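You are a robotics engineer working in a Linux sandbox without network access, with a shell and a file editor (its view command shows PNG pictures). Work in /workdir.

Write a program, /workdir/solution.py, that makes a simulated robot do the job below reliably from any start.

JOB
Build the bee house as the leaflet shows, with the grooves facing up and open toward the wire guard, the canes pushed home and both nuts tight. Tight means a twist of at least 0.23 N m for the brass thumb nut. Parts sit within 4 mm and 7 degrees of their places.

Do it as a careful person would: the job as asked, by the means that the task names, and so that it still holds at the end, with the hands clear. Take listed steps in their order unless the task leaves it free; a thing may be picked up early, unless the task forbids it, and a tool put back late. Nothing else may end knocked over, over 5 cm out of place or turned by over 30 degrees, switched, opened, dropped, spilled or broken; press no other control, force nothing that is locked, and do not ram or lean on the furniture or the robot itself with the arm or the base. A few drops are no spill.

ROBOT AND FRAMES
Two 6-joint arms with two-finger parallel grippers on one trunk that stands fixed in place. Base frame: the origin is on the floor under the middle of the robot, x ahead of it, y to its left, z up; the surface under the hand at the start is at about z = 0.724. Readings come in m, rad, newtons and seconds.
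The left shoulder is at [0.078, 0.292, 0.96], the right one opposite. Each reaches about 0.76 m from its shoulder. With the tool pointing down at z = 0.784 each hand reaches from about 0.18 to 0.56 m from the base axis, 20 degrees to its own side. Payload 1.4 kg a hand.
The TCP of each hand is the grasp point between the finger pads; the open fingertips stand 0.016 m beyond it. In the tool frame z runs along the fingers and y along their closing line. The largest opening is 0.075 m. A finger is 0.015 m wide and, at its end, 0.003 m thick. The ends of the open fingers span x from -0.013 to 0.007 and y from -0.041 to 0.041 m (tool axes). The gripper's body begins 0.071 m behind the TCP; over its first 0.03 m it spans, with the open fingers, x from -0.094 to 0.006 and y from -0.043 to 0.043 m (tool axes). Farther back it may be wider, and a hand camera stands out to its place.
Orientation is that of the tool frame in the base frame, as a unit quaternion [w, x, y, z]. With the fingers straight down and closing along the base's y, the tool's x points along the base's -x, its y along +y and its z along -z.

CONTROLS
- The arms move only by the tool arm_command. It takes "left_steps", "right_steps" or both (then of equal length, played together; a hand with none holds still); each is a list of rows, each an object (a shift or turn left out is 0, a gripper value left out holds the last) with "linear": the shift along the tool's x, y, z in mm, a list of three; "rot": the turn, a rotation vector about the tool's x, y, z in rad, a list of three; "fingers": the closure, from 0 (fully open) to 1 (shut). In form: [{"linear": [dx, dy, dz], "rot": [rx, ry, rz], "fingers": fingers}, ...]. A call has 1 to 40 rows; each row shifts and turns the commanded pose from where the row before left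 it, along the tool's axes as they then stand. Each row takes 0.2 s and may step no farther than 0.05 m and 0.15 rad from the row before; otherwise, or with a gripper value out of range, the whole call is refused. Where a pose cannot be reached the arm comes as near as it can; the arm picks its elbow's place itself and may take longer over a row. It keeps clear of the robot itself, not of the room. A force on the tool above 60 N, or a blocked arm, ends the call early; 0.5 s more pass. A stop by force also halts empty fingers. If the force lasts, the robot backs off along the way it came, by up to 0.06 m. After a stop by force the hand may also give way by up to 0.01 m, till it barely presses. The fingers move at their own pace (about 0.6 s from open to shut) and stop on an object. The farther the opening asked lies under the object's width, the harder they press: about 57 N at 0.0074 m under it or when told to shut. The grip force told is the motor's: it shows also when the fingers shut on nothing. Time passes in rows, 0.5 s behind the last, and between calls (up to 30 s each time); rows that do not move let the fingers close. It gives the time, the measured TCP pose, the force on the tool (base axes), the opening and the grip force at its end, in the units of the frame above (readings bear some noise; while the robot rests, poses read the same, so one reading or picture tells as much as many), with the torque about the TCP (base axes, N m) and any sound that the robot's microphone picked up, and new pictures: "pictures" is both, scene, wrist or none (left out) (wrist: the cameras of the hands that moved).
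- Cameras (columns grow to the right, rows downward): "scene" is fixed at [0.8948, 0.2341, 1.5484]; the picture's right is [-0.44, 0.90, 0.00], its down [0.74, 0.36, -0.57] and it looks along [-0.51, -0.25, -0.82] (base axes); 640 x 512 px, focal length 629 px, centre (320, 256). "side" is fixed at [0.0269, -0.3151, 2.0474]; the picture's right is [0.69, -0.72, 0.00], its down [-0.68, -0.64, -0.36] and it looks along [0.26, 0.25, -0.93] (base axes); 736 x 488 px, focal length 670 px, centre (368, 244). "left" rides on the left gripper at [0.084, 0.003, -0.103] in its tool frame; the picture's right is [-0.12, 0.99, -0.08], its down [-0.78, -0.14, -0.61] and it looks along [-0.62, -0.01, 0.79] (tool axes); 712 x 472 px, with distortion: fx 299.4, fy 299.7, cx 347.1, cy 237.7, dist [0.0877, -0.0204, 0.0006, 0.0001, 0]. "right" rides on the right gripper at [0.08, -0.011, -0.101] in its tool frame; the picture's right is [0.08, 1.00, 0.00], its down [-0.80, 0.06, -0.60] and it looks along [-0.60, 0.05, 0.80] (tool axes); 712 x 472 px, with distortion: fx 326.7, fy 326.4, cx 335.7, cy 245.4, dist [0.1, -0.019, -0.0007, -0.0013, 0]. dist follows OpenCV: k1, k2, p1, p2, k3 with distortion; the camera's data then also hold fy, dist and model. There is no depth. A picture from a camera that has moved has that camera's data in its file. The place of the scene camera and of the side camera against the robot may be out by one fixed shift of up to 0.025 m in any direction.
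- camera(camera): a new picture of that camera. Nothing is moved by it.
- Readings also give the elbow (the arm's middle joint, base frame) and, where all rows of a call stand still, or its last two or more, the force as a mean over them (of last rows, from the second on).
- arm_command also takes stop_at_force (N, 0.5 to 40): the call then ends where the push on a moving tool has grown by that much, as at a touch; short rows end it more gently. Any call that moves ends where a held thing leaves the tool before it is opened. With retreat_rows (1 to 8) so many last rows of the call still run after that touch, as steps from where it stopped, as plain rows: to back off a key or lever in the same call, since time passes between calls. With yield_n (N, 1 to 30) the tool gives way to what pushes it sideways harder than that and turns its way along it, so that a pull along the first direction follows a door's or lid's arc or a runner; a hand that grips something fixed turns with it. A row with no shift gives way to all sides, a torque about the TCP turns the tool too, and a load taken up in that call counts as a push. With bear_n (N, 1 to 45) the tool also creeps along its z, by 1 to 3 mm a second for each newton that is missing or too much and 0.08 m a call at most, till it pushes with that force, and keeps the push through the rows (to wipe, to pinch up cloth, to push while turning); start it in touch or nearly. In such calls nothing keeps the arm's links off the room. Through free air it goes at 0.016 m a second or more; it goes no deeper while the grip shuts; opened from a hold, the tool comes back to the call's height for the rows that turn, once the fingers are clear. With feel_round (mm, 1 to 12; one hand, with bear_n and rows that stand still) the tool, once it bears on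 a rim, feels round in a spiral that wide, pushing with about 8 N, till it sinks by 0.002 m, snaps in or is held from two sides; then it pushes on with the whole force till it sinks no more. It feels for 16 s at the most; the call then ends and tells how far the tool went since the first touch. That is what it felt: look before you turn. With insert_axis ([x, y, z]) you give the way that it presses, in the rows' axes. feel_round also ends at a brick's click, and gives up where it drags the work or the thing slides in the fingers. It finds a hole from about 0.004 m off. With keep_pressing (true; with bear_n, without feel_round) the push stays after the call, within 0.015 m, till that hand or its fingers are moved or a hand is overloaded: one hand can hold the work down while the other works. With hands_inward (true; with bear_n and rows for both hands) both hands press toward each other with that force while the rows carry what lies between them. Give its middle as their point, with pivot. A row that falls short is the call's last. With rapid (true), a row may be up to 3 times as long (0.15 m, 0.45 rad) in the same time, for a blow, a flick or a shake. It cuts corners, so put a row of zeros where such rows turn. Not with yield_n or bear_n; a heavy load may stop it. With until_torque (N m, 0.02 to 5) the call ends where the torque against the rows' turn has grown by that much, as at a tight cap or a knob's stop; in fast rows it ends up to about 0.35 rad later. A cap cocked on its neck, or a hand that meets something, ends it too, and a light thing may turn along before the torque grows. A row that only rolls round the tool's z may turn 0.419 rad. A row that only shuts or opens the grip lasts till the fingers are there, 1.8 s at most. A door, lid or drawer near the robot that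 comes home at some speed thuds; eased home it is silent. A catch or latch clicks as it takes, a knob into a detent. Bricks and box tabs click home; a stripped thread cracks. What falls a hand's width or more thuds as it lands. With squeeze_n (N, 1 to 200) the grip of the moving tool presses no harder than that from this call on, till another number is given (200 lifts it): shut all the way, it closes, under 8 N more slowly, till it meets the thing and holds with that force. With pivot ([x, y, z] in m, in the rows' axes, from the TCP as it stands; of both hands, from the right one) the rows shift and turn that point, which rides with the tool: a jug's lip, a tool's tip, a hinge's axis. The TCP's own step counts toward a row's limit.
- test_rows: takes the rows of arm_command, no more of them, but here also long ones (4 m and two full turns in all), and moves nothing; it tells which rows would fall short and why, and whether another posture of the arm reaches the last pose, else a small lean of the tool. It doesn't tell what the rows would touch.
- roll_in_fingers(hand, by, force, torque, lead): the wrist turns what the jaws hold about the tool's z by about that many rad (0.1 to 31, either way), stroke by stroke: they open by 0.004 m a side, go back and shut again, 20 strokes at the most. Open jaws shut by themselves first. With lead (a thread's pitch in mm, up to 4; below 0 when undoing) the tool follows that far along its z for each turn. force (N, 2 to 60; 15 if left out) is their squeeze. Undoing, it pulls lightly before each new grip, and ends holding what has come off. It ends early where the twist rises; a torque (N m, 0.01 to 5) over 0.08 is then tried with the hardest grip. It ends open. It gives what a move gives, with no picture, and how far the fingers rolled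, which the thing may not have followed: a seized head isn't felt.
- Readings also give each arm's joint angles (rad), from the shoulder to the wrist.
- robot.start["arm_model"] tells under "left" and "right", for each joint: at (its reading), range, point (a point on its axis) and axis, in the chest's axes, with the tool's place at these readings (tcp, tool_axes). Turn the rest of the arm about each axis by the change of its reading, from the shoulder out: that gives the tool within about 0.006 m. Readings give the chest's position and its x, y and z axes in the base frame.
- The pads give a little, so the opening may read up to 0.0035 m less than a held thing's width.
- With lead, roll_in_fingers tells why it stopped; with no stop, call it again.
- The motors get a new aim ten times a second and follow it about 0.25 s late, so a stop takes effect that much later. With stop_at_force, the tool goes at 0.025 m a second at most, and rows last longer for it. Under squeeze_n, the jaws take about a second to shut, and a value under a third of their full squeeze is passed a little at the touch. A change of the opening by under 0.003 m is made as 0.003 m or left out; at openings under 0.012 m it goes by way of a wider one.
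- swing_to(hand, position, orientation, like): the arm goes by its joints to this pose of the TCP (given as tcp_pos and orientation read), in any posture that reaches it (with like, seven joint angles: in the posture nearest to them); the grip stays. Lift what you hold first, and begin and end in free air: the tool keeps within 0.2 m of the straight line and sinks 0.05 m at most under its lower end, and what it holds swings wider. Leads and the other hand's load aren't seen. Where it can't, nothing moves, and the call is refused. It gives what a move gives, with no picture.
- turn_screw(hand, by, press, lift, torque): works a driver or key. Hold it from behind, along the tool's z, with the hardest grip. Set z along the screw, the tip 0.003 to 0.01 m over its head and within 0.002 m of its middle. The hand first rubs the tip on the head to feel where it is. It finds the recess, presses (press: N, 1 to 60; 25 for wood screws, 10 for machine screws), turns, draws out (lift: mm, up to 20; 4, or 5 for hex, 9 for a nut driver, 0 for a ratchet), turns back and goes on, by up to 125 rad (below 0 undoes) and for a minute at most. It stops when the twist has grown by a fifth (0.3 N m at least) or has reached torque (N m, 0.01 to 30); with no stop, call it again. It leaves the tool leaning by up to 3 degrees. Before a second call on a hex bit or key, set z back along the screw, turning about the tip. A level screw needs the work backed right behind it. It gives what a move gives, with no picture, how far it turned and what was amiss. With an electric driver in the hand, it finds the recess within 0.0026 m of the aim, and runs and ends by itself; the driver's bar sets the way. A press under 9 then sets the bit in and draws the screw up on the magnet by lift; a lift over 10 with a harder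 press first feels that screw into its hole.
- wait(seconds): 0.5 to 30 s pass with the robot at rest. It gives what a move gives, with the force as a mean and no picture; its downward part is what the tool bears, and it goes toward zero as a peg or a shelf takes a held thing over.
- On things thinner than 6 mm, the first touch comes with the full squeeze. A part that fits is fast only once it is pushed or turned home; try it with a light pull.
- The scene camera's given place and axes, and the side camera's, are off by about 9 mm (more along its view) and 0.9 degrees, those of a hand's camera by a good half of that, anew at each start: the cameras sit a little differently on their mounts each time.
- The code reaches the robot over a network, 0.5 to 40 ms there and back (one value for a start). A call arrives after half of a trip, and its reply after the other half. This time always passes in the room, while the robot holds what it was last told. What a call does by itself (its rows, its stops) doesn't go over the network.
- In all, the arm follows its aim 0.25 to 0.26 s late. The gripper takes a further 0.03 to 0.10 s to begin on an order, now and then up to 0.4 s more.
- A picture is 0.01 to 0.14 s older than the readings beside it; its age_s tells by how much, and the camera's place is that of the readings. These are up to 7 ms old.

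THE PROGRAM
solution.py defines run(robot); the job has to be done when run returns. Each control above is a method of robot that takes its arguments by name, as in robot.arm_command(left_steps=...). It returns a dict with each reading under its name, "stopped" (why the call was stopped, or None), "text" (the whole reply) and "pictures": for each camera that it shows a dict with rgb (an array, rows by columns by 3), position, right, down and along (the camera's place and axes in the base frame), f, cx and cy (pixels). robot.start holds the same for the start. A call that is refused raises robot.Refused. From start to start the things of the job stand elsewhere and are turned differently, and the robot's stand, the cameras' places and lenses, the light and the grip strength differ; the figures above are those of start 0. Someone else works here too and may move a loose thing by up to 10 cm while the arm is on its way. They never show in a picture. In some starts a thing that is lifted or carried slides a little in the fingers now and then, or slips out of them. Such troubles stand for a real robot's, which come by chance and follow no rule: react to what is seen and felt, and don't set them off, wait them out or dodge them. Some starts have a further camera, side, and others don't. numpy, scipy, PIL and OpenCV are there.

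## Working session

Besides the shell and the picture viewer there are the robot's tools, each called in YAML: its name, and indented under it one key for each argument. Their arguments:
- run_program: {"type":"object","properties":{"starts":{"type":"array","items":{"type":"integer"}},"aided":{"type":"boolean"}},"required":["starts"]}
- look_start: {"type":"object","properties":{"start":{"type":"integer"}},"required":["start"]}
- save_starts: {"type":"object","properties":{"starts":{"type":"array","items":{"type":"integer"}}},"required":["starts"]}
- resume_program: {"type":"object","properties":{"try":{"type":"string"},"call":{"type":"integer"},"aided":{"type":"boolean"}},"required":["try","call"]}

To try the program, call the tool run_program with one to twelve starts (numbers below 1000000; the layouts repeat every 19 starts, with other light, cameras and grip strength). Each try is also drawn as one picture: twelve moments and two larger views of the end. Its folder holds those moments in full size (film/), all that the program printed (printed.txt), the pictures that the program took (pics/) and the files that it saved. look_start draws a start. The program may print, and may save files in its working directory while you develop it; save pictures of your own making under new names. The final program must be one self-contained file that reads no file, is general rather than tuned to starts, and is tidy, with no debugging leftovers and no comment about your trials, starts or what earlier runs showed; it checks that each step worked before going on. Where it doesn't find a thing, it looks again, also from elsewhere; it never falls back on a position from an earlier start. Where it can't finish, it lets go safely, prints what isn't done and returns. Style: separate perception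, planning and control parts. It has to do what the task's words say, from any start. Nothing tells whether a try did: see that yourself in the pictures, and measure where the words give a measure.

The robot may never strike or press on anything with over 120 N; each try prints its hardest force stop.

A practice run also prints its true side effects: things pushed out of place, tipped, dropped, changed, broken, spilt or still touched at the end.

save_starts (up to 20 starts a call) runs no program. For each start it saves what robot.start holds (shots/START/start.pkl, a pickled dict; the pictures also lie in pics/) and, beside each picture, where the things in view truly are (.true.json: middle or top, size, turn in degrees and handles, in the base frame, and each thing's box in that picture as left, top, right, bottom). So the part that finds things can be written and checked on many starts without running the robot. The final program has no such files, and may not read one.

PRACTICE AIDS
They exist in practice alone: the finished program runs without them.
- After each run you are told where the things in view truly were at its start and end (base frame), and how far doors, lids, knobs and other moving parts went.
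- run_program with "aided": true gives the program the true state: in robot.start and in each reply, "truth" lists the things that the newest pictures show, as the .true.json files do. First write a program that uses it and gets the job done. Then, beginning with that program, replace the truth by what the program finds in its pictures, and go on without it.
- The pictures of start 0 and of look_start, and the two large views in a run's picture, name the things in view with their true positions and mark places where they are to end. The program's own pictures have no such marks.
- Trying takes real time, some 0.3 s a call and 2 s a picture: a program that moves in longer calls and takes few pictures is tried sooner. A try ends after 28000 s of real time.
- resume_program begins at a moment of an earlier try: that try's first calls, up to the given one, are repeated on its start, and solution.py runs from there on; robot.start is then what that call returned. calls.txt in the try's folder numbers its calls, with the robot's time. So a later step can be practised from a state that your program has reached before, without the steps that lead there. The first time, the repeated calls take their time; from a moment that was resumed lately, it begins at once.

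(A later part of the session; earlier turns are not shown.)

View /workdir/tmp/a.png

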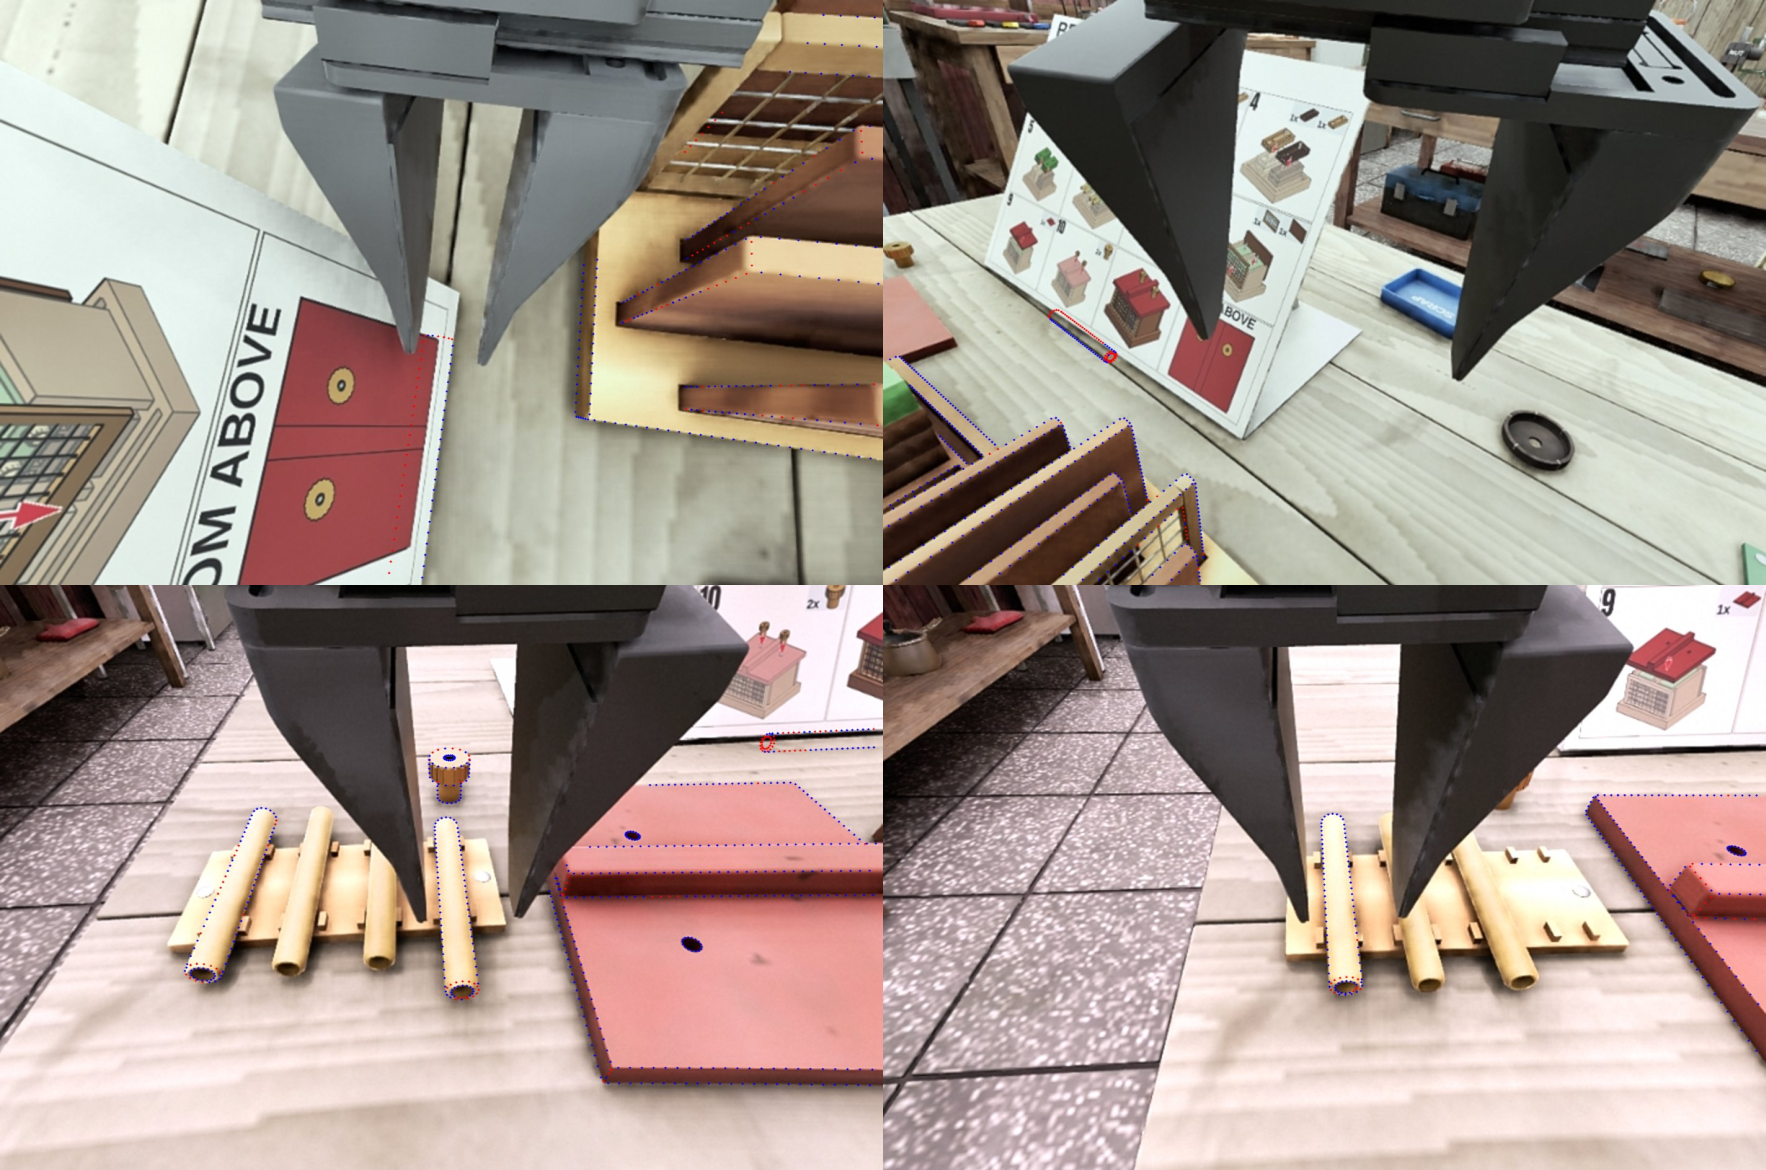

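```bash
cd /workdir && ./ov 075_start186 0.9 o0161_l:350:250:1050:800 o0163_l:350:250:1050:800 o0166_l:350:250:1050:800 o0168_r:350:250:1050:800 o0171_r:350:250:1050:800 o0175_r:350:250:1050:800; cat dev/lib.py dev/rec.py
```

```text
import glob,os,sys,pickle,json,time
for _f in sorted(glob.glob('/workdir/src/*.py')): exec(compile(open(_f).read(),_f,'exec'))
import tools
VERBOSE=False
def trace(*a):
    if VERBOSE: print(*a)
np.set_printoptions(precision=2,suppress=True,linewidth=200)
def overlay(view,parts,others=None,scale=2,crop=True,match=False):
    im=cv2.resize(view.rgb[...,::-1],None,fx=scale,fy=scale,interpolation=cv2.INTER_CUBIC);allp=[]
    for p in parts:
        so=np.concatenate([np.zeros((0,8,3))]+[o.solids for o in (others if others is not None else parts) if o is not p])
        e=visible_edges(p,view,face_planes(so))
        if not len(e): continue
        uv=(view.project(e['point'])+.5)*scale-.5;allp.append(uv)
        px,off,tr,sh=match_edges(e,view,1.5)
        for u,o,t in zip(uv,off,tr): cv2.circle(im,tuple(int(round(a*8)) for a in u),9,(255,0,0) if abs(o)<1 and t>.4 else (0,0,255),-1,cv2.LINE_AA,3)
    if crop and allp:
        a=np.concatenate(allp);lo=np.maximum(a.min(0)-40,0).astype(int);hi=(a.max(0)+40).astype(int);im=im[lo[1]:hi[1],lo[0]:hi[0]]
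    return im[::-1,::-1].copy()
def pack(ims,width=1900,out='tmp/a.png'):
    rows=[[]];w=0
    for i in ims:
        if w+i.shape[1]>width and rows[-1]: rows.append([]);w=0
        rows[-1].append(i);w+=i.shape[1]+4
    M=np.zeros((sum(max(i.shape[0] for i in r)+4 for r in rows),max(sum(i.shape[1]+4 for i in r) for r in rows),3),np.uint8);y=0
    for r in rows:
        x=0
        for i in r: M[y:y+i.shape[0],x:x+i.shape[1]]=i;x+=i.shape[1]+4
        y+=max(i.shape[0] for i in r)+4
    cv2.imwrite(out,M)
def truth(s):
    things={}
    for f in glob.glob(f'/workdir/shots/{s}/pics/*.true.json'):
        for t in json.load(open(f))['things']: things[(t['name'],tuple(t['centre']))]=t
    return list(things.values())
class FakeRobot:
    def __init__(s,start): s.start=start
def load_views(run,n=99):
    L=tools.rec(run);R=FakeRobot(L[0][2]);H={s:Hand(R,s) for s in ('left','right')};V=[]
    for name,kw,r in L[:n+1]:
        for s,h in H.items():
            if s+'_tcp_pos' in r: h.read(r)
            if s in (r.get('pictures') or {}): V.append(View(r['pictures'][s],h.arm,h.joints,h.width))
    return H,V
def srun(s): return ('013' if s<10 else '014')+f'_start{s}'
def survey_data(s,redo=False):
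    H,V=load_views(srun(s));f=f'/workdir/tmp/cal{s}.pkl'
    if redo or not os.path.exists(f):
        C=Calibration(V);good=np.bincount(C.point_of,C.misfit<1)>=3
        pickle.dump(([(h.arm.errors,h.arm.bracket) for h in H.values()],[v.pose for v in V],C.table,C.points[good],np.bincount(C.view_of,C.misfit<1).astype(int),C.state),open(f,'wb'))
    E,P,table,pts,cnt,state=pickle.load(open(f,'rb'))
    for h,e in zip(H.values(),E): h.arm.errors,h.arm.bracket=e
    for v,p in zip(V,P): v.pose=p
    return H,V,table,pts,cnt,state
def ortho(V,height,low=(100,-620),high=(800,560),cell=1.5):
    g=np.mgrid[high[0]:low[0]:-cell,high[1]:low[1]:-cell];P=np.dstack([*g,np.full(g.shape[1:],height)])
    tot=np.zeros(P.shape);W=np.zeros(P.shape[:2])
    for v in V:
        px=v.project(P);si=v.eye-P;w=(si[...,2]/dot(si,si)*300)**8*v.inside(px)*(sample(v.clear,px)>0)
        tot+=w[...,None]*sample(v.rgb,px);W+=w
    im=(tot/(W[...,None]+1e-12)).astype(np.uint8)[...,::-1].copy()
    return im,(lambda p:np.stack([(high[1]-np.asarray(p)[...,1])/cell,(high[0]-np.asarray(p)[...,0])/cell],-1))
def drawpart(im,to,p,txt='',col=(255,0,0)):
    b=p.shape.bounds;c=transform(p.pose,[[b[0,0],b[0,1],0],[b[1,0],b[0,1],0],[b[1,0]+10,0,0],[b[1,0],b[1,1],0],[b[0,0],b[1,1],0]])
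    cv2.polylines(im,[(to(c)*8).astype(np.int32)],True,col,1,cv2.LINE_AA,3)
    if txt: cv2.putText(im,txt,tuple((to(p.pose[:3,3])-[16,0]).astype(int)),0,0.45,(0,0,0),3);cv2.putText(im,txt,tuple((to(p.pose[:3,3])-[16,0]).astype(int)),0,0.45,(255,255,255),1)
SHAPES={v.name:v for v in list(globals().values()) if isinstance(v,Shape)}
def load_room(s):
    H,V=load_views(srun(s));E,P,table,parts,clutter=pickle.load(open(f'/workdir/tmp/room{s}.pkl','rb'))
    for h,e in zip(H.values(),E): h.arm.errors,h.arm.bracket=e
    for v,p in zip(V,P): v.pose=p
    R=Room.__new__(Room);R.table=table;R.parts=[Part(SHAPES[n],p) for n,p in parts];R.clutter=clutter;R.sightings={}
    return H,V,R
def drawroom(V,R,cell=2.0,txt=''):
    im,to=ortho(V,R.table+12,(120,-680),(860,580),cell)
    for p in R.parts: drawpart(im,to,p)
    for c in R.clutter: cv2.rectangle(im,tuple(to(c[0]).astype(int)),tuple(to(c[7]).astype(int)),(0,0,255),1)
    cv2.putText(im,str(txt),(5,25),0,0.9,(0,255,255),2)
    return im
def load_state(run,n=None):
    d=sorted(glob.glob(f'/workdir/runs/{run}*'))[-1]
    f=f'{d}/state{n}.pkl' if n is not None else max(glob.glob(d+'/state*.pkl'),key=lambda p:int(p.split('state')[1][:-4]))
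    class U(pickle.Unpickler):
        def persistent_load(s,k): return SHAPES[k[1]] if k[0]=='shape' else None if k[0]=='robot' else np.broadcast_to(np.uint8(0),k[1]) if k[0]=='zeros' else globals()[k[1]]
    return U(open(f,'rb')).load()
def moves(run):
    """(side, aim joints, reached joints, last two aim steps, reply)"""
    L=tools.rec(run,False);out=[]
    def T(r,s): return rigid(Rotation.from_quat(r[s+'_orientation'],scalar_first=True).as_matrix(),1000*np.array(r[s+'_tcp_pos']))
    for s in ('left','right'):
        K=Kinematics(s);aim=T(L[0][2],s);st=np.zeros(6)
        for i,(n,kw,r) in enumerate(L):
            if s+'_steps' not in kw: continue
            for row in kw[s+'_steps']:
                q0=K.nominal_joints(aim);aim=aim@twist(np.r_[row.get('linear',[0,0,0]),row.get('rot',[0,0,0])].astype(float));st=np.clip(st+(K.nominal_joints(aim)-q0)/.006,-1,1)
            if r['stopped']: aim=T(r,s);continue
            out.append((s,i,K.nominal_joints(aim),K.nominal_joints(T(r,s)),st,(T(r,s)-aim)[:3,3],r))
    return out
def view_at(run,n,b):
    d=os.path.basename(sorted(glob.glob(f'/workdir/runs/{run}*'))[-1]);L=tools.rec(d,False);P=L[n][2]['pictures'];side=[k for k in P if k in('left','right')][0];p=P[side];p['rgb']=cv2.imread(p['file'])[...,::-1].copy()
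    h=b.hands[side=='right'];h.read([r for _,_,r in L[:n+1] if side+'_tcp_pos' in r][-1])
    return View(p,h.arm,h.joints,h.width)
def rectify(v,frame,xs,ys,res=0.2):
    g=np.mgrid[xs[1]:xs[0]:-res,ys[1]:ys[0]:-res];P=transform(frame,np.dstack([*g,0*g[0]]).reshape(-1,3)).reshape(*g.shape[1:],3)
    im=cv2.remap(v.rgb[...,::-1].copy(),v.project(P).astype(np.float32),None,cv2.INTER_CUBIC)
    for x in range(int(np.ceil(xs[0]/10))*10,xs[1],10): r=int((xs[1]-x)/res);cv2.line(im,(0,r),(8,r),(0,0,255));cv2.putText(im,str(x),(10,r+4),0,.4,(0,0,255));im[r,::6]=(0,0,255)
    for y in range(int(np.ceil(ys[0]/10))*10,ys[1],10): r=int((ys[1]-y)/res);cv2.putText(im,str(y),(r-8,14),0,.4,(0,0,255));im[::6,min(r,im.shape[1]-1)]=(0,0,255)
    return im
def loadb(f):
    class U(pickle.Unpickler):
        def persistent_load(s,k): return SHAPES[k[1]] if k[0]=='shape' else None if k[0]=='robot' else np.broadcast_to(np.uint8(0),k[1]) if k[0]=='zeros' else globals()[k[1]]
    b=U(open(f,'rb')).load();b.room.__dict__.setdefault('astray',set())
    for p in b.room.parts: p.__dict__.setdefault('failed_grasps',[]);p.__dict__.setdefault('cramped',False)
    for h in b.hands: h.__dict__.setdefault('held_width',h.width)
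    return b
def why(b,hand,tool,width,*left):
    ob=np.concatenate([b.planner.obstacles(hand.held,*left),b.planner.other(hand).solids]);q=hand.arm.joints(tool);S=arm_solids(hand.arm,q,tool,width,hand.load)
    g=np.array([gaps(S[:,None],x[None]) for x in ob]);i,j=np.unravel_index(g.argmin(),g.shape)
    return f'gap {g.min():.1f} own {j} vs {ob[i].mean(0).round()} margin {hand.arm.margin(q):.2f} q {q}'

import pickle as _pk, time as _tm, os as _os, traceback as _tb
np.set_printoptions(precision=2,suppress=True,linewidth=200)
_LOG=[]
def _fmt(a):
    if isinstance(a,np.ndarray): return '['+' '.join(f'{v:.1f}' if abs(v)>=1 else f'{v:.2f}' for v in a.ravel())+']'
    if isinstance(a,(float,np.floating)): return f'{a:.2f}'
    return str(a)
def trace(*a):
    with open('trace.txt','a') as f: f.write(f'{max(len(_LOG)-1,0)} '+' '.join(map(_fmt,a))+'\n')
def trace_look(b,hands,focus,fit):
    held=[h.held for h in hands if h.held]
    trace('    look',*[x for h in hands for x in (h.side[0],(h.pose-h.arm.tool(h.joints))[:3,3])],*[f"{'*' if p in focus or p in held else ''}{p.shape.name[:2]+p.shape.name[-2:]}:{fit.quality(p):.2f}/{fit.seen[p]:.0f}" for p in fit.parts[:5]])
    for h in hands:
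        v=h.view;im=cv2.resize(v.rgb[...,::-1],None,fx=2,fy=2,interpolation=cv2.INTER_CUBIC)
        for p in fit.parts:
            e=visible_edges(p,v,face_planes(solids_of(b.room.parts,p)))
            if not len(e): continue
            px,off,tr,sh=match_edges(e,v,1.5)
            for u,o,t in zip(v.project(e['point'])*2+.5,off,tr): cv2.circle(im,tuple(int(round(a*8)) for a in u),9,(255,0,0) if abs(o)<1 and t>.4 else (0,0,255),-1,cv2.LINE_AA,3)
        cv2.imwrite(f'o{len(_LOG)-1:04d}_{h.side[0]}.jpg',im[::-1,::-1],[cv2.IMWRITE_JPEG_QUALITY,85])
class Rec:
    def __init__(s,robot):
        s._r=robot;s.start=robot.start;s.Refused=robot.Refused;s.log=_LOG;s.log.append(('start',{},s.strip(robot.start)));s.spent=0
    def strip(s,r):
        if not isinstance(r,dict): return r
        r=dict(r);P={}
        for k,v in (r.get('pictures') or {}).items():
            P[k]={a:b for a,b in v.items() if a!='rgb'};P[k]['file']=f'k{len(s.log):04d}_{k}.jpg'
            cv2.imwrite(P[k]['file'],np.asarray(v['rgb'],np.uint8)[...,::-1],[cv2.IMWRITE_JPEG_QUALITY,96,cv2.IMWRITE_JPEG_SAMPLING_FACTOR,cv2.IMWRITE_JPEG_SAMPLING_FACTOR_444])
        r['pictures']=P
        return r
    def __getattr__(s,name):
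        f=getattr(s._r,name)
        def call(**kw):
            t=_tm.time();r=f(**kw);s.spent+=_tm.time()-t;s.log.append((name,kw,s.strip(r)));return r
        return call
    def dump(s): _pk.dump(s.log,open('rec.pkl','wb'))
class _P(_pk.Pickler):
    def persistent_id(s,o):
        if isinstance(o,Shape): return ('shape',o.name)
        if isinstance(o,Rec): return ('robot','')
        if isinstance(o,type) and globals().get(o.__name__) is o and o.__module__==Shape.__module__: return ('class',o.__name__)
        if isinstance(o,np.ndarray) and o.size>100000: return ('zeros',o.shape)
def save(b,name=None):
    with open(f'state{len(_LOG)-1}.pkl','wb') as f: _P(f).dump(b)
def load(path,robot):
    shapes={v.name:v for v in list(globals().values()) if isinstance(v,Shape)}
    class U(_pk.Unpickler):
        def persistent_load(s,k): return shapes[k[1]] if k[0]=='shape' else robot if k[0]=='robot' else np.broadcast_to(np.uint8(0),k[1]) if k[0]=='zeros' else globals()[k[1]]
    return U(open(path,'rb')).load()
def run(robot):
    robot=Rec(robot);t0=_tm.time()
    try: main(robot)
    except Exception: trace(_tb.format_exc(-2));print('CRASH')
    finally: robot.dump();print('real',round(_tm.time()-t0),'in calls',round(robot.spent),'calls',len(_LOG))
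def resumed(robot,*cases):
    for run,n in cases:
        b=load(f'/workdir/runs/{run}/state{n}.pkl',robot)
        if all(norm(h.reading[:3,3]-1000*np.array(robot.start[h.side+'_tcp_pos']))<3 for h in b.hands if h.side+'_tcp_pos' in robot.start):
            b.room.__dict__.setdefault('astray',set())
            for p in b.room.parts: p.__dict__.setdefault('failed_grasps',[]);p.__dict__.setdefault('cramped',False)
            for h in b.hands: h.__dict__.setdefault('held_width',GRASPS[h.held.shape].width if h.held else 0);h.picture=None
            trace('resumed',run,n);return b
```

View /workdir/tmp/a.png

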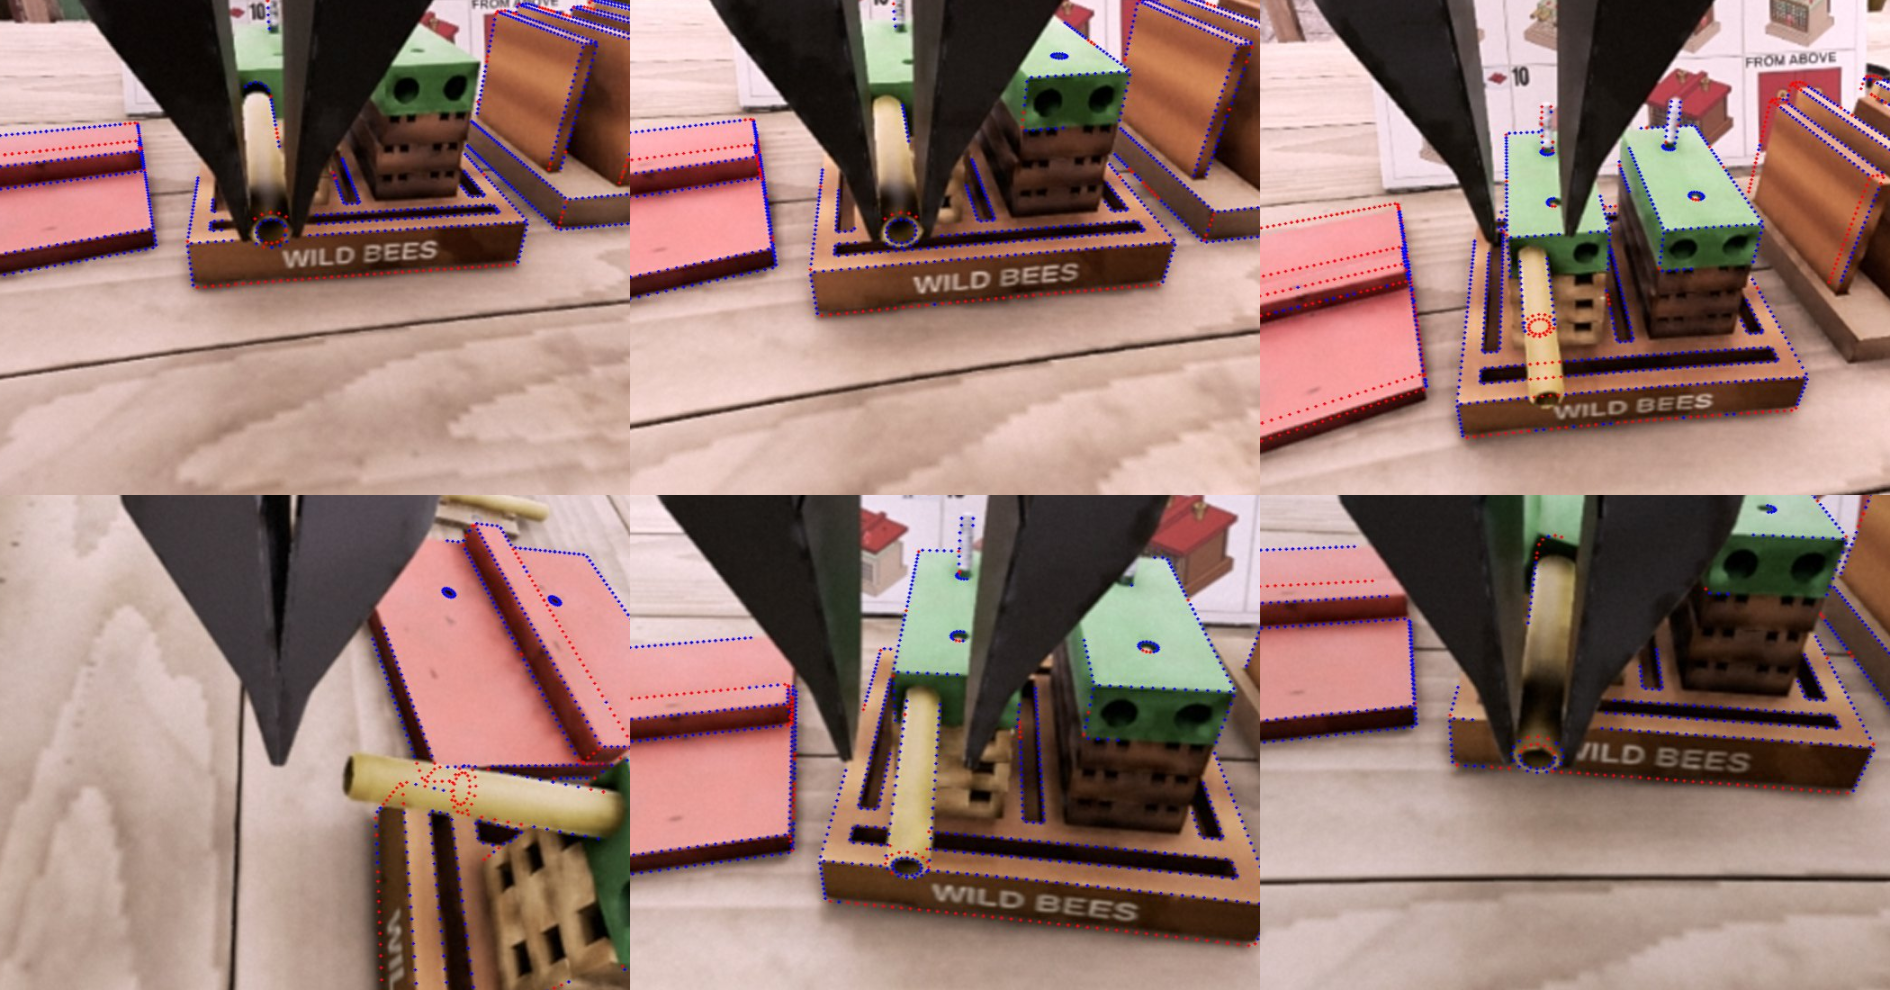

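```bash
cd /workdir && sed -n '/^class Goal/,/^class Planner/p' src/50_planning.py
```

```text
class Goal:
    """A part's seat in the floor's frame and the way out of it.

    Along that way lie the gates, where the part has to find a hole or a rod, the distance from
    which it is clear of the house, and the slack within which it may be let go. Far out, the way
    may bow to the front or back.
    """

    shape: Shape
    seat: np.ndarray
    way_out: np.ndarray
    gates: tuple
    clear: float
    slack: float
    bow: float = 0.0
    part: Part = None

    def at(self, distance):
        return shift(self.bow * (distance / self.clear) ** 3) @ shift(*np.multiply.outer(self.way_out, distance)) @ self.seat

    @property
    def gap(self):
        """How far the worse end of the part is out of its seat."""
        return (transform(self.part.local - self.seat, self.shape.bounds * X) @ self.way_out).max()

    def adopt(self, parts, floor):
        """Takes one of some loose parts as its own if that has fallen through the gates."""
        for part, turn in itertools.product(parts, alike_turns(self.shape)):
            local = inverse(floor.pose) @ part.pose @ turn
            miss = transform(local - self.seat, self.shape.bounds * X)
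            along = miss @ self.way_out
            if norm(miss - np.outer(along, self.way_out)).max() < 5 and -4 < along.max() < self.gates[-1] - 2 and not part.face:
                self.part, part.parent, part.local = part, floor, local
                return


def leaflet_steps():
    """The steps of the leaflet; the goals within one step may be reached in any order."""
    def layer(shape, y, level):
        height = DECK + 16 * level
        return Goal(shape, pose(0, y, height), Z, (ROD_TOP - height, DOWEL_TOP - height), ROD_TOP - height + 16, 18)

    def cane(y):
        return Goal(CANE, pose(BORE_DEPTH - 100, y, STACK_TOP - BORE_Z), -X, (BORE_DEPTH,), BORE_DEPTH + 16, 62)

    def wall(shape, x, y, yaw, slack=7):
        return Goal(shape, pose(x, y, DECK - SLOT_DEPTH, yaw), Z, (SLOT_DEPTH,), 104, slack, 9 * np.sign(x))

    def on_rods(shape, x, y, height, slack):
        return Goal(shape, pose(x, y, height), Z, (ROD_TOP - height,), ROD_TOP - height + 16, slack)

    return [*([layer(PALE_TRAY, ROD_Y, level), layer(DARK_TRAY, -ROD_Y, level)] for level in range(3)),
            [layer(BLOCK, y, 3) for y in (ROD_Y, -ROD_Y)],
            [cane(y + offset) for y in (-ROD_Y, ROD_Y) for offset in (-BORE_Y, BORE_Y)],
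            [wall(SHORT_WALL, 0, y, 0) for y in (0, SIDE_SLOT, -SIDE_SLOT)],
            [wall(LONG_WALL, BACK_SLOT, 0, 90, slack=10), wall(GUARD, FRONT_SLOT, 0, 90)],
            [on_rods(ROOF, 0, 0, WALL_TOP, 4)],
            [on_rods(NUT, ROD_X, y, THREAD_TOP, 0) for y in (ROD_Y, -ROD_Y)]]


def entry(goal, gate, forward, attempt):
    """Poses, one for each row, that take a part through a gate; `forward` points from the wrist to the part.

    The part sways from side to side, and it starts short of its place, because it slides away from
    the wrist when it is held up. A wall goes corner first, slides to the slot's end and is levelled.
    """
    search = 0.8 * max(attempt - 1, 0) ** 0.6 * np.array([np.cos(2.4 * attempt), np.sin(2.4 * attempt)])
    count = np.arange(39 if goal.shape in (CANE, *WALLS) else 14 if attempt else 5)
    sway = np.sin(count * np.pi / 2)

    def phases(*values):
        return np.interp(count / count[-1], (0, 0.53, 0.68, 0.92, 1), values)

    if goal.shape is CANE:
        return (shift(0, phases(1, 1, 0.7, 0.2, 0) * (search[0] + 2.5 * sway), phases(1, 0.7, 0.2, 0, 0) * (search[1] + 2.5))
                @ goal.at(gate - phases(-3, 6, 9, 13, 14)))
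    if goal.shape in WALLS:
        end = np.sign(forward[0]) * goal.shape.bounds[1, 0]
        corner = pose(end + np.sign(end) * phases(-12, -12, 7, 5, 0), phases(1, 1, 0.3, 0.5, 0) * (search[0] + 5 * sway),
                      tilt=phases(1, 1, 1, 0, 0) * -380 / end)
        return goal.at(gate - phases(-3, 8, 7, 7, 7)) @ corner @ shift(-end)
    aside = 0.6 * np.r_[search, 0] + np.outer(min(attempt, 1) * phases(1, 1, 1, 0.3, 0) * sway, np.cross(2.5 * Z, forward))
    return goal.at(gate - phases(-2, 2, 3.5, 6, 7)) @ pose(*(aside - 0.4 * forward).T)


class Grasps:
    """Tool poses in a part's frame, each with a cost; the part's width there, and how wide to open for it."""

    def __init__(self, width, opening, places, yaws=(0, 180), tilts=(-30, -15, 0, 10, 20, 30, 40, 50)):
        self.width, self.opening = width, opening
        rows = [(*place, yaw, tilt) for place in places for yaw in yaws for tilt in tilts]
        x, y, lowest, cost, yaw, self.tilts = np.array(rows, float).T
        turn = pose(yaw=yaw, tilt=self.tilts) @ DOWN
        pad = rotate(turn, [0, 0, 9])
        tip = rotate(turn, [[-8, 0, 16], [5.5, 0, 16]])[..., 2].min(-1)
        self.tools = shift(x - pad[:, 0], y - pad[:, 1], lowest - tip) @ turn
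        self.costs = cost + (np.abs(self.tilts - 10) / 35) ** 3

    def holds(self, width):
        return -4.5 < width - self.width < 2.5


def places_along(xs, lowest, unbalance):
    return [(x, 0, lowest, (x / unbalance) ** 2) for x in sorted({side * x for x in xs for side in (-1, 1)})]


GRASPS = {
    PALE_TRAY: Grasps(45, 58, places_along((0, 18, 36), 3.5, 25)),
    DARK_TRAY: Grasps(45, 58, places_along((0, 18, 36), 3.5, 25)),
    BLOCK: Grasps(45, 58, places_along((0, 18, 36), 6, 25)),
    CANE: Grasps(12, 26, [(x, 0, -5.5, 3 * (abs(x) < 20)) for x in (-42, -10, 10, 42)]),
    SHORT_WALL: Grasps(8, 22, places_along((0, 18, 36), 78, 22)),
    LONG_WALL: Grasps(8, 22, places_along((0, 20, 40), 81, 22)),
    GUARD: Grasps(8, 22, places_along((0, 20, 40), 78, 22)),
    ROOF: Grasps(17.2, 36, [(x - 5, 0, 14.5, (x / 18) ** 2) for x in (-30, -15, 0, 15, 30)]),
    NUT: Grasps(23.6, 40, [(0, 0, 13.5, 0)], range(0, 360, 10), (-42, -35, -25, -12, 0, 20, 40, 50, 56)),
    FLOOR: Grasps(45, 53, [(x, y, z, z / 12 - 5) for x in (-36, 36) for y in (-ROD_Y, ROD_Y) for z in (60, 76)]),
}


def grasps_on(shape, face):
    """The grasps of a shape that rests so; those of a fallen one slant enough for a quarter turn."""
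    if not face:
        return GRASPS[shape]
    rest = shape.rests[0 if face in ENDS else face]
    low, high = max(np.sort(transform(rest, shape.boxes), 1), key=lambda box: box[1, 2])
    places = places_along([max(high[0] - 14, 0)], high[2] - 12.5, 99)
    tilts = (-120, -105, -90, -75, -55, -50, -45, -30, -15, 0, 20, 35, 40, 45)
    grasps = Grasps(high[1] - low[1], GRASPS[shape].opening, places, tilts=tilts)
    grasps.tools = inverse(rest) @ grasps.tools
    return grasps


def swivel(grasps, skew):
    """The turn, in a part's frame, about the upright through the finger pads of each grasp."""
    pads = transform(grasps, 9 * Z)
    return shift(*pads.T) @ pose(yaw=skew) @ shift(*-pads.T)


def opening_for(part, skew):
    return GRASPS[part.shape].opening + 0.6 * abs(skew) - 7 * part.cramped


def alike_turns(shape):
    """The turns about its z that leave a shape as it was."""
    return pose(yaw=np.arange(0, 360, 360 / shape.symmetry if shape.symmetry else 30))


def placed(frames, solids):
    return transform(frames, solids.reshape(-1, 3)).reshape(frames.shape[:-2] + solids.shape)


def gaps(moving, fixed, most=16.0):
    """For each set of moving solids its least distance from the fixed ones, by separating axes."""
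    result = np.full(len(moving), most)
    fixed_low, fixed_high = fixed.min(1) - most, fixed.max(1) + most
    normals, sides = face_planes(fixed)[..., :3], fixed[:, [1, 2, 4]] - fixed[:, :1]
    for start in range(0, len(moving), 300):
        some = moving[start:start + 300]
        near = ((some.min(2)[:, :, None] < fixed_high) & (some.max(2)[:, :, None] > fixed_low)).all(-1)
        number, solid, other = np.nonzero(near)
        own = some[number, solid]
        ridges = own[:, [1, 3, 5, 7, 2, 4]] - own[:, [0, 2, 4, 6, 0, 0]]
        crossed = np.cross(ridges[:, :, None], sides[other, None]).reshape(-1, 18, 3)
        axes = np.concatenate([face_planes(own)[..., :3], normals[other], unit(crossed + 1e-4 * Z)], 1)
        mine, theirs = own @ axes.mT, fixed[other] @ axes.mT
        apart = np.maximum(mine.min(1) - theirs.max(1), theirs.min(1) - mine.max(1)).max(1)
        np.minimum.at(result, start + number, apart)
    return result


def arm_solids(arm, joints, tools, width, load=NO_SOLIDS):
    """The solids of an arm from its elbow on, with a load that is given in the tool frame."""
    links, camera = arm.links(joints), transform(arm.mount(), CAMERA_SOLID)
    return np.concatenate([placed(tools, np.concatenate([gripper_solids(width), WRIST_SOLIDS, [camera], load]))]
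                          + [placed(links[link], solids) for link, solids in LINK_SOLIDS.items()], -3)


def body_gaps(arm, joints, width):
    """How much nearer to its body the robot would let the hand come; it goes by its readings."""
    solids = np.concatenate([gripper_solids(width), WRIST_SOLIDS, [transform(arm.bracket, CAMERA_SOLID)]])
    return gaps(placed(arm.nominal_tool(joints), solids), BODY_SOLIDS) + 2


def blindness(arm, tools):
    """For each tool pose a cost that rises as the chest hides the fingers' surroundings from the camera."""
    eye, spot = (transform(tools, point) - CHEST_SOLID[7] for point in (arm.mount()[:3, 3], 20 * X + 16 * Z))
    above = (eye[..., 0] < 0) & (np.abs(eye[..., 1] + CHEST_SOLID[7, 1]) < CHEST_SOLID[7, 1])
    return above * np.maximum(np.cross(unit(spot - eye), unit(eye * [1, 0, 1]))[..., 1], 0) * 40


def risks(arm, tools, width, obstacles, load=NO_SOLIDS):
    """For each tool pose a cost that rises near joint limits and obstacles, and is infinite beyond them."""
    flat = tools.reshape(-1, 4, 4)
    result = np.full(len(flat), np.inf)
    near = np.flatnonzero(arm.margin(arm.nominal_joints(flat) - arm.errors[:6]) > -0.08)
    joints = arm.joints(flat[near])
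    margin = arm.margin(joints)
    near, joints, margin = near[margin > 0], joints[margin > 0], margin[margin > 0]
    gap = np.minimum(gaps(arm_solids(arm, joints, flat[near], width, load), obstacles), body_gaps(arm, joints, width))
    result[near] = np.where(gap > -1.5, 6 * np.exp(-margin / 0.1) + 12 * np.exp(-gap.clip(-2) / 2.2), np.inf)
    return result.reshape(tools.shape[:-2]) + blindness(arm, tools)


class Router:
    """Finds free ways, as joint angles, for one hand with its load."""

    LEVERS = np.array([2, 2, 2, 1, 1, 0.7])

    def __init__(self, planner, hand, width):
        self.planner, self.hand, self.arm, self.width = planner, hand, hand.arm, width
        self.obstacles = planner.obstacles(hand.held)

    def room_along(self, joints):
        solids = arm_solids(self.arm, joints, self.arm.tool(joints), self.width, self.hand.load)
        gap = np.min([gaps(solids, self.obstacles), self.planner.berth(self.hand, solids), body_gaps(self.arm, joints, self.width)], 0)
        margin = self.arm.margin(joints)
        return np.where(margin < min(margin[0], 0) - 0.015, -99, gap)

    def length(self, joints):
        return np.abs(np.diff(joints, axis=0) * self.LEVERS).max(1).sum()

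    def straight_exits(self, end, point, wanted):
        """Ways from a tool pose upward and toward a point."""
        inward = unit((point - end[:3, 3]) * [1, 1, 0])
        for rise, back in itertools.product((0, 35, 70, 115, 170), (0, 50, 120)):
            for corner in (min(rise, 35) * Z, min(back, 50) * inward, rise * Z + min(back, 20) * inward):
                middle, last = shift(*corner) @ end, shift(*back * inward + rise * Z) @ end
                joints = self.arm.joints(np.concatenate([straight(end, middle), straight(middle, last, 20)]))
                gap = self.room_along(joints)
                if gap[-1] > wanted + 2 and gap.min() >= min(gap[0] - 1.5, wanted):
                    yield joints
                    break

    def winding_exits(self, end, aim):
        """Ways from a tool pose that wind between the obstacles toward a posture."""
        joints = self.arm.joints(end)[None]
        while len(joints) < 60 and self.length([joints[-1], aim]) > 0.4:
            steps = joints[-1] + np.r_[np.zeros((1, 6)), 0.07 * unit(self.planner.chance.normal(size=(60, 6))) / self.LEVERS]
            gap = self.room_along(steps)
            best = np.argmin(norm((aim - steps) * self.LEVERS) + 2 * np.exp(-gap / 3) + (gap < min(gap[0], 3)))
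            joints = np.r_[joints, [steps[best]]]
            if len(joints) % 7 == 0 and gap[best] > 5:
                yield joints

    def joined(self, firsts, lasts, wanted):
        """The shortest free way out along one exit, across, and in along another."""
        ways = []
        for first, last in itertools.product(firsts, lasts):
            between = np.linspace(first[-1], last[-1], int(self.length([first[-1], last[-1]]) / 0.07) + 2)
            ways.append((between, np.concatenate([first, between, last[::-1]])))
        for between, way in sorted(ways, key=lambda pair: self.length(pair[1])):
            gap = self.room_along(between)
            if gap.min() >= min(2 * wanted - 1, gap[0] - 0.5, gap[-1] - 0.5) > 0:
                return way
        return None

    def way(self, *ends):
        """A way from one tool pose to another, if need be through some pose in the open; None if there is none."""
        front = self.arm.base + (240, 60 * self.arm.sign, 0)
        for wanted in (8, 4):
            if (way := self.joined(*(self.straight_exits(end, front, wanted) for end in ends), wanted)) is not None:
                return way
        for x, y, z, yaw in self.planner.chance.uniform((200, 50, 880, -80), (400, 330, 1030, 80), (8, 4)):
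            via = pose(x, -self.arm.sign * y, z, yaw) @ DOWN
            aim = self.arm.joints(via)
            out, back = (self.joined([*self.straight_exits(end, via[:3, 3], 3), *self.winding_exits(end, aim)], [aim[None]], 3)
                         for end in ends)
            if out is not None and back is not None:
                return np.r_[out, back[::-1]]
        return None


class Planner:
```

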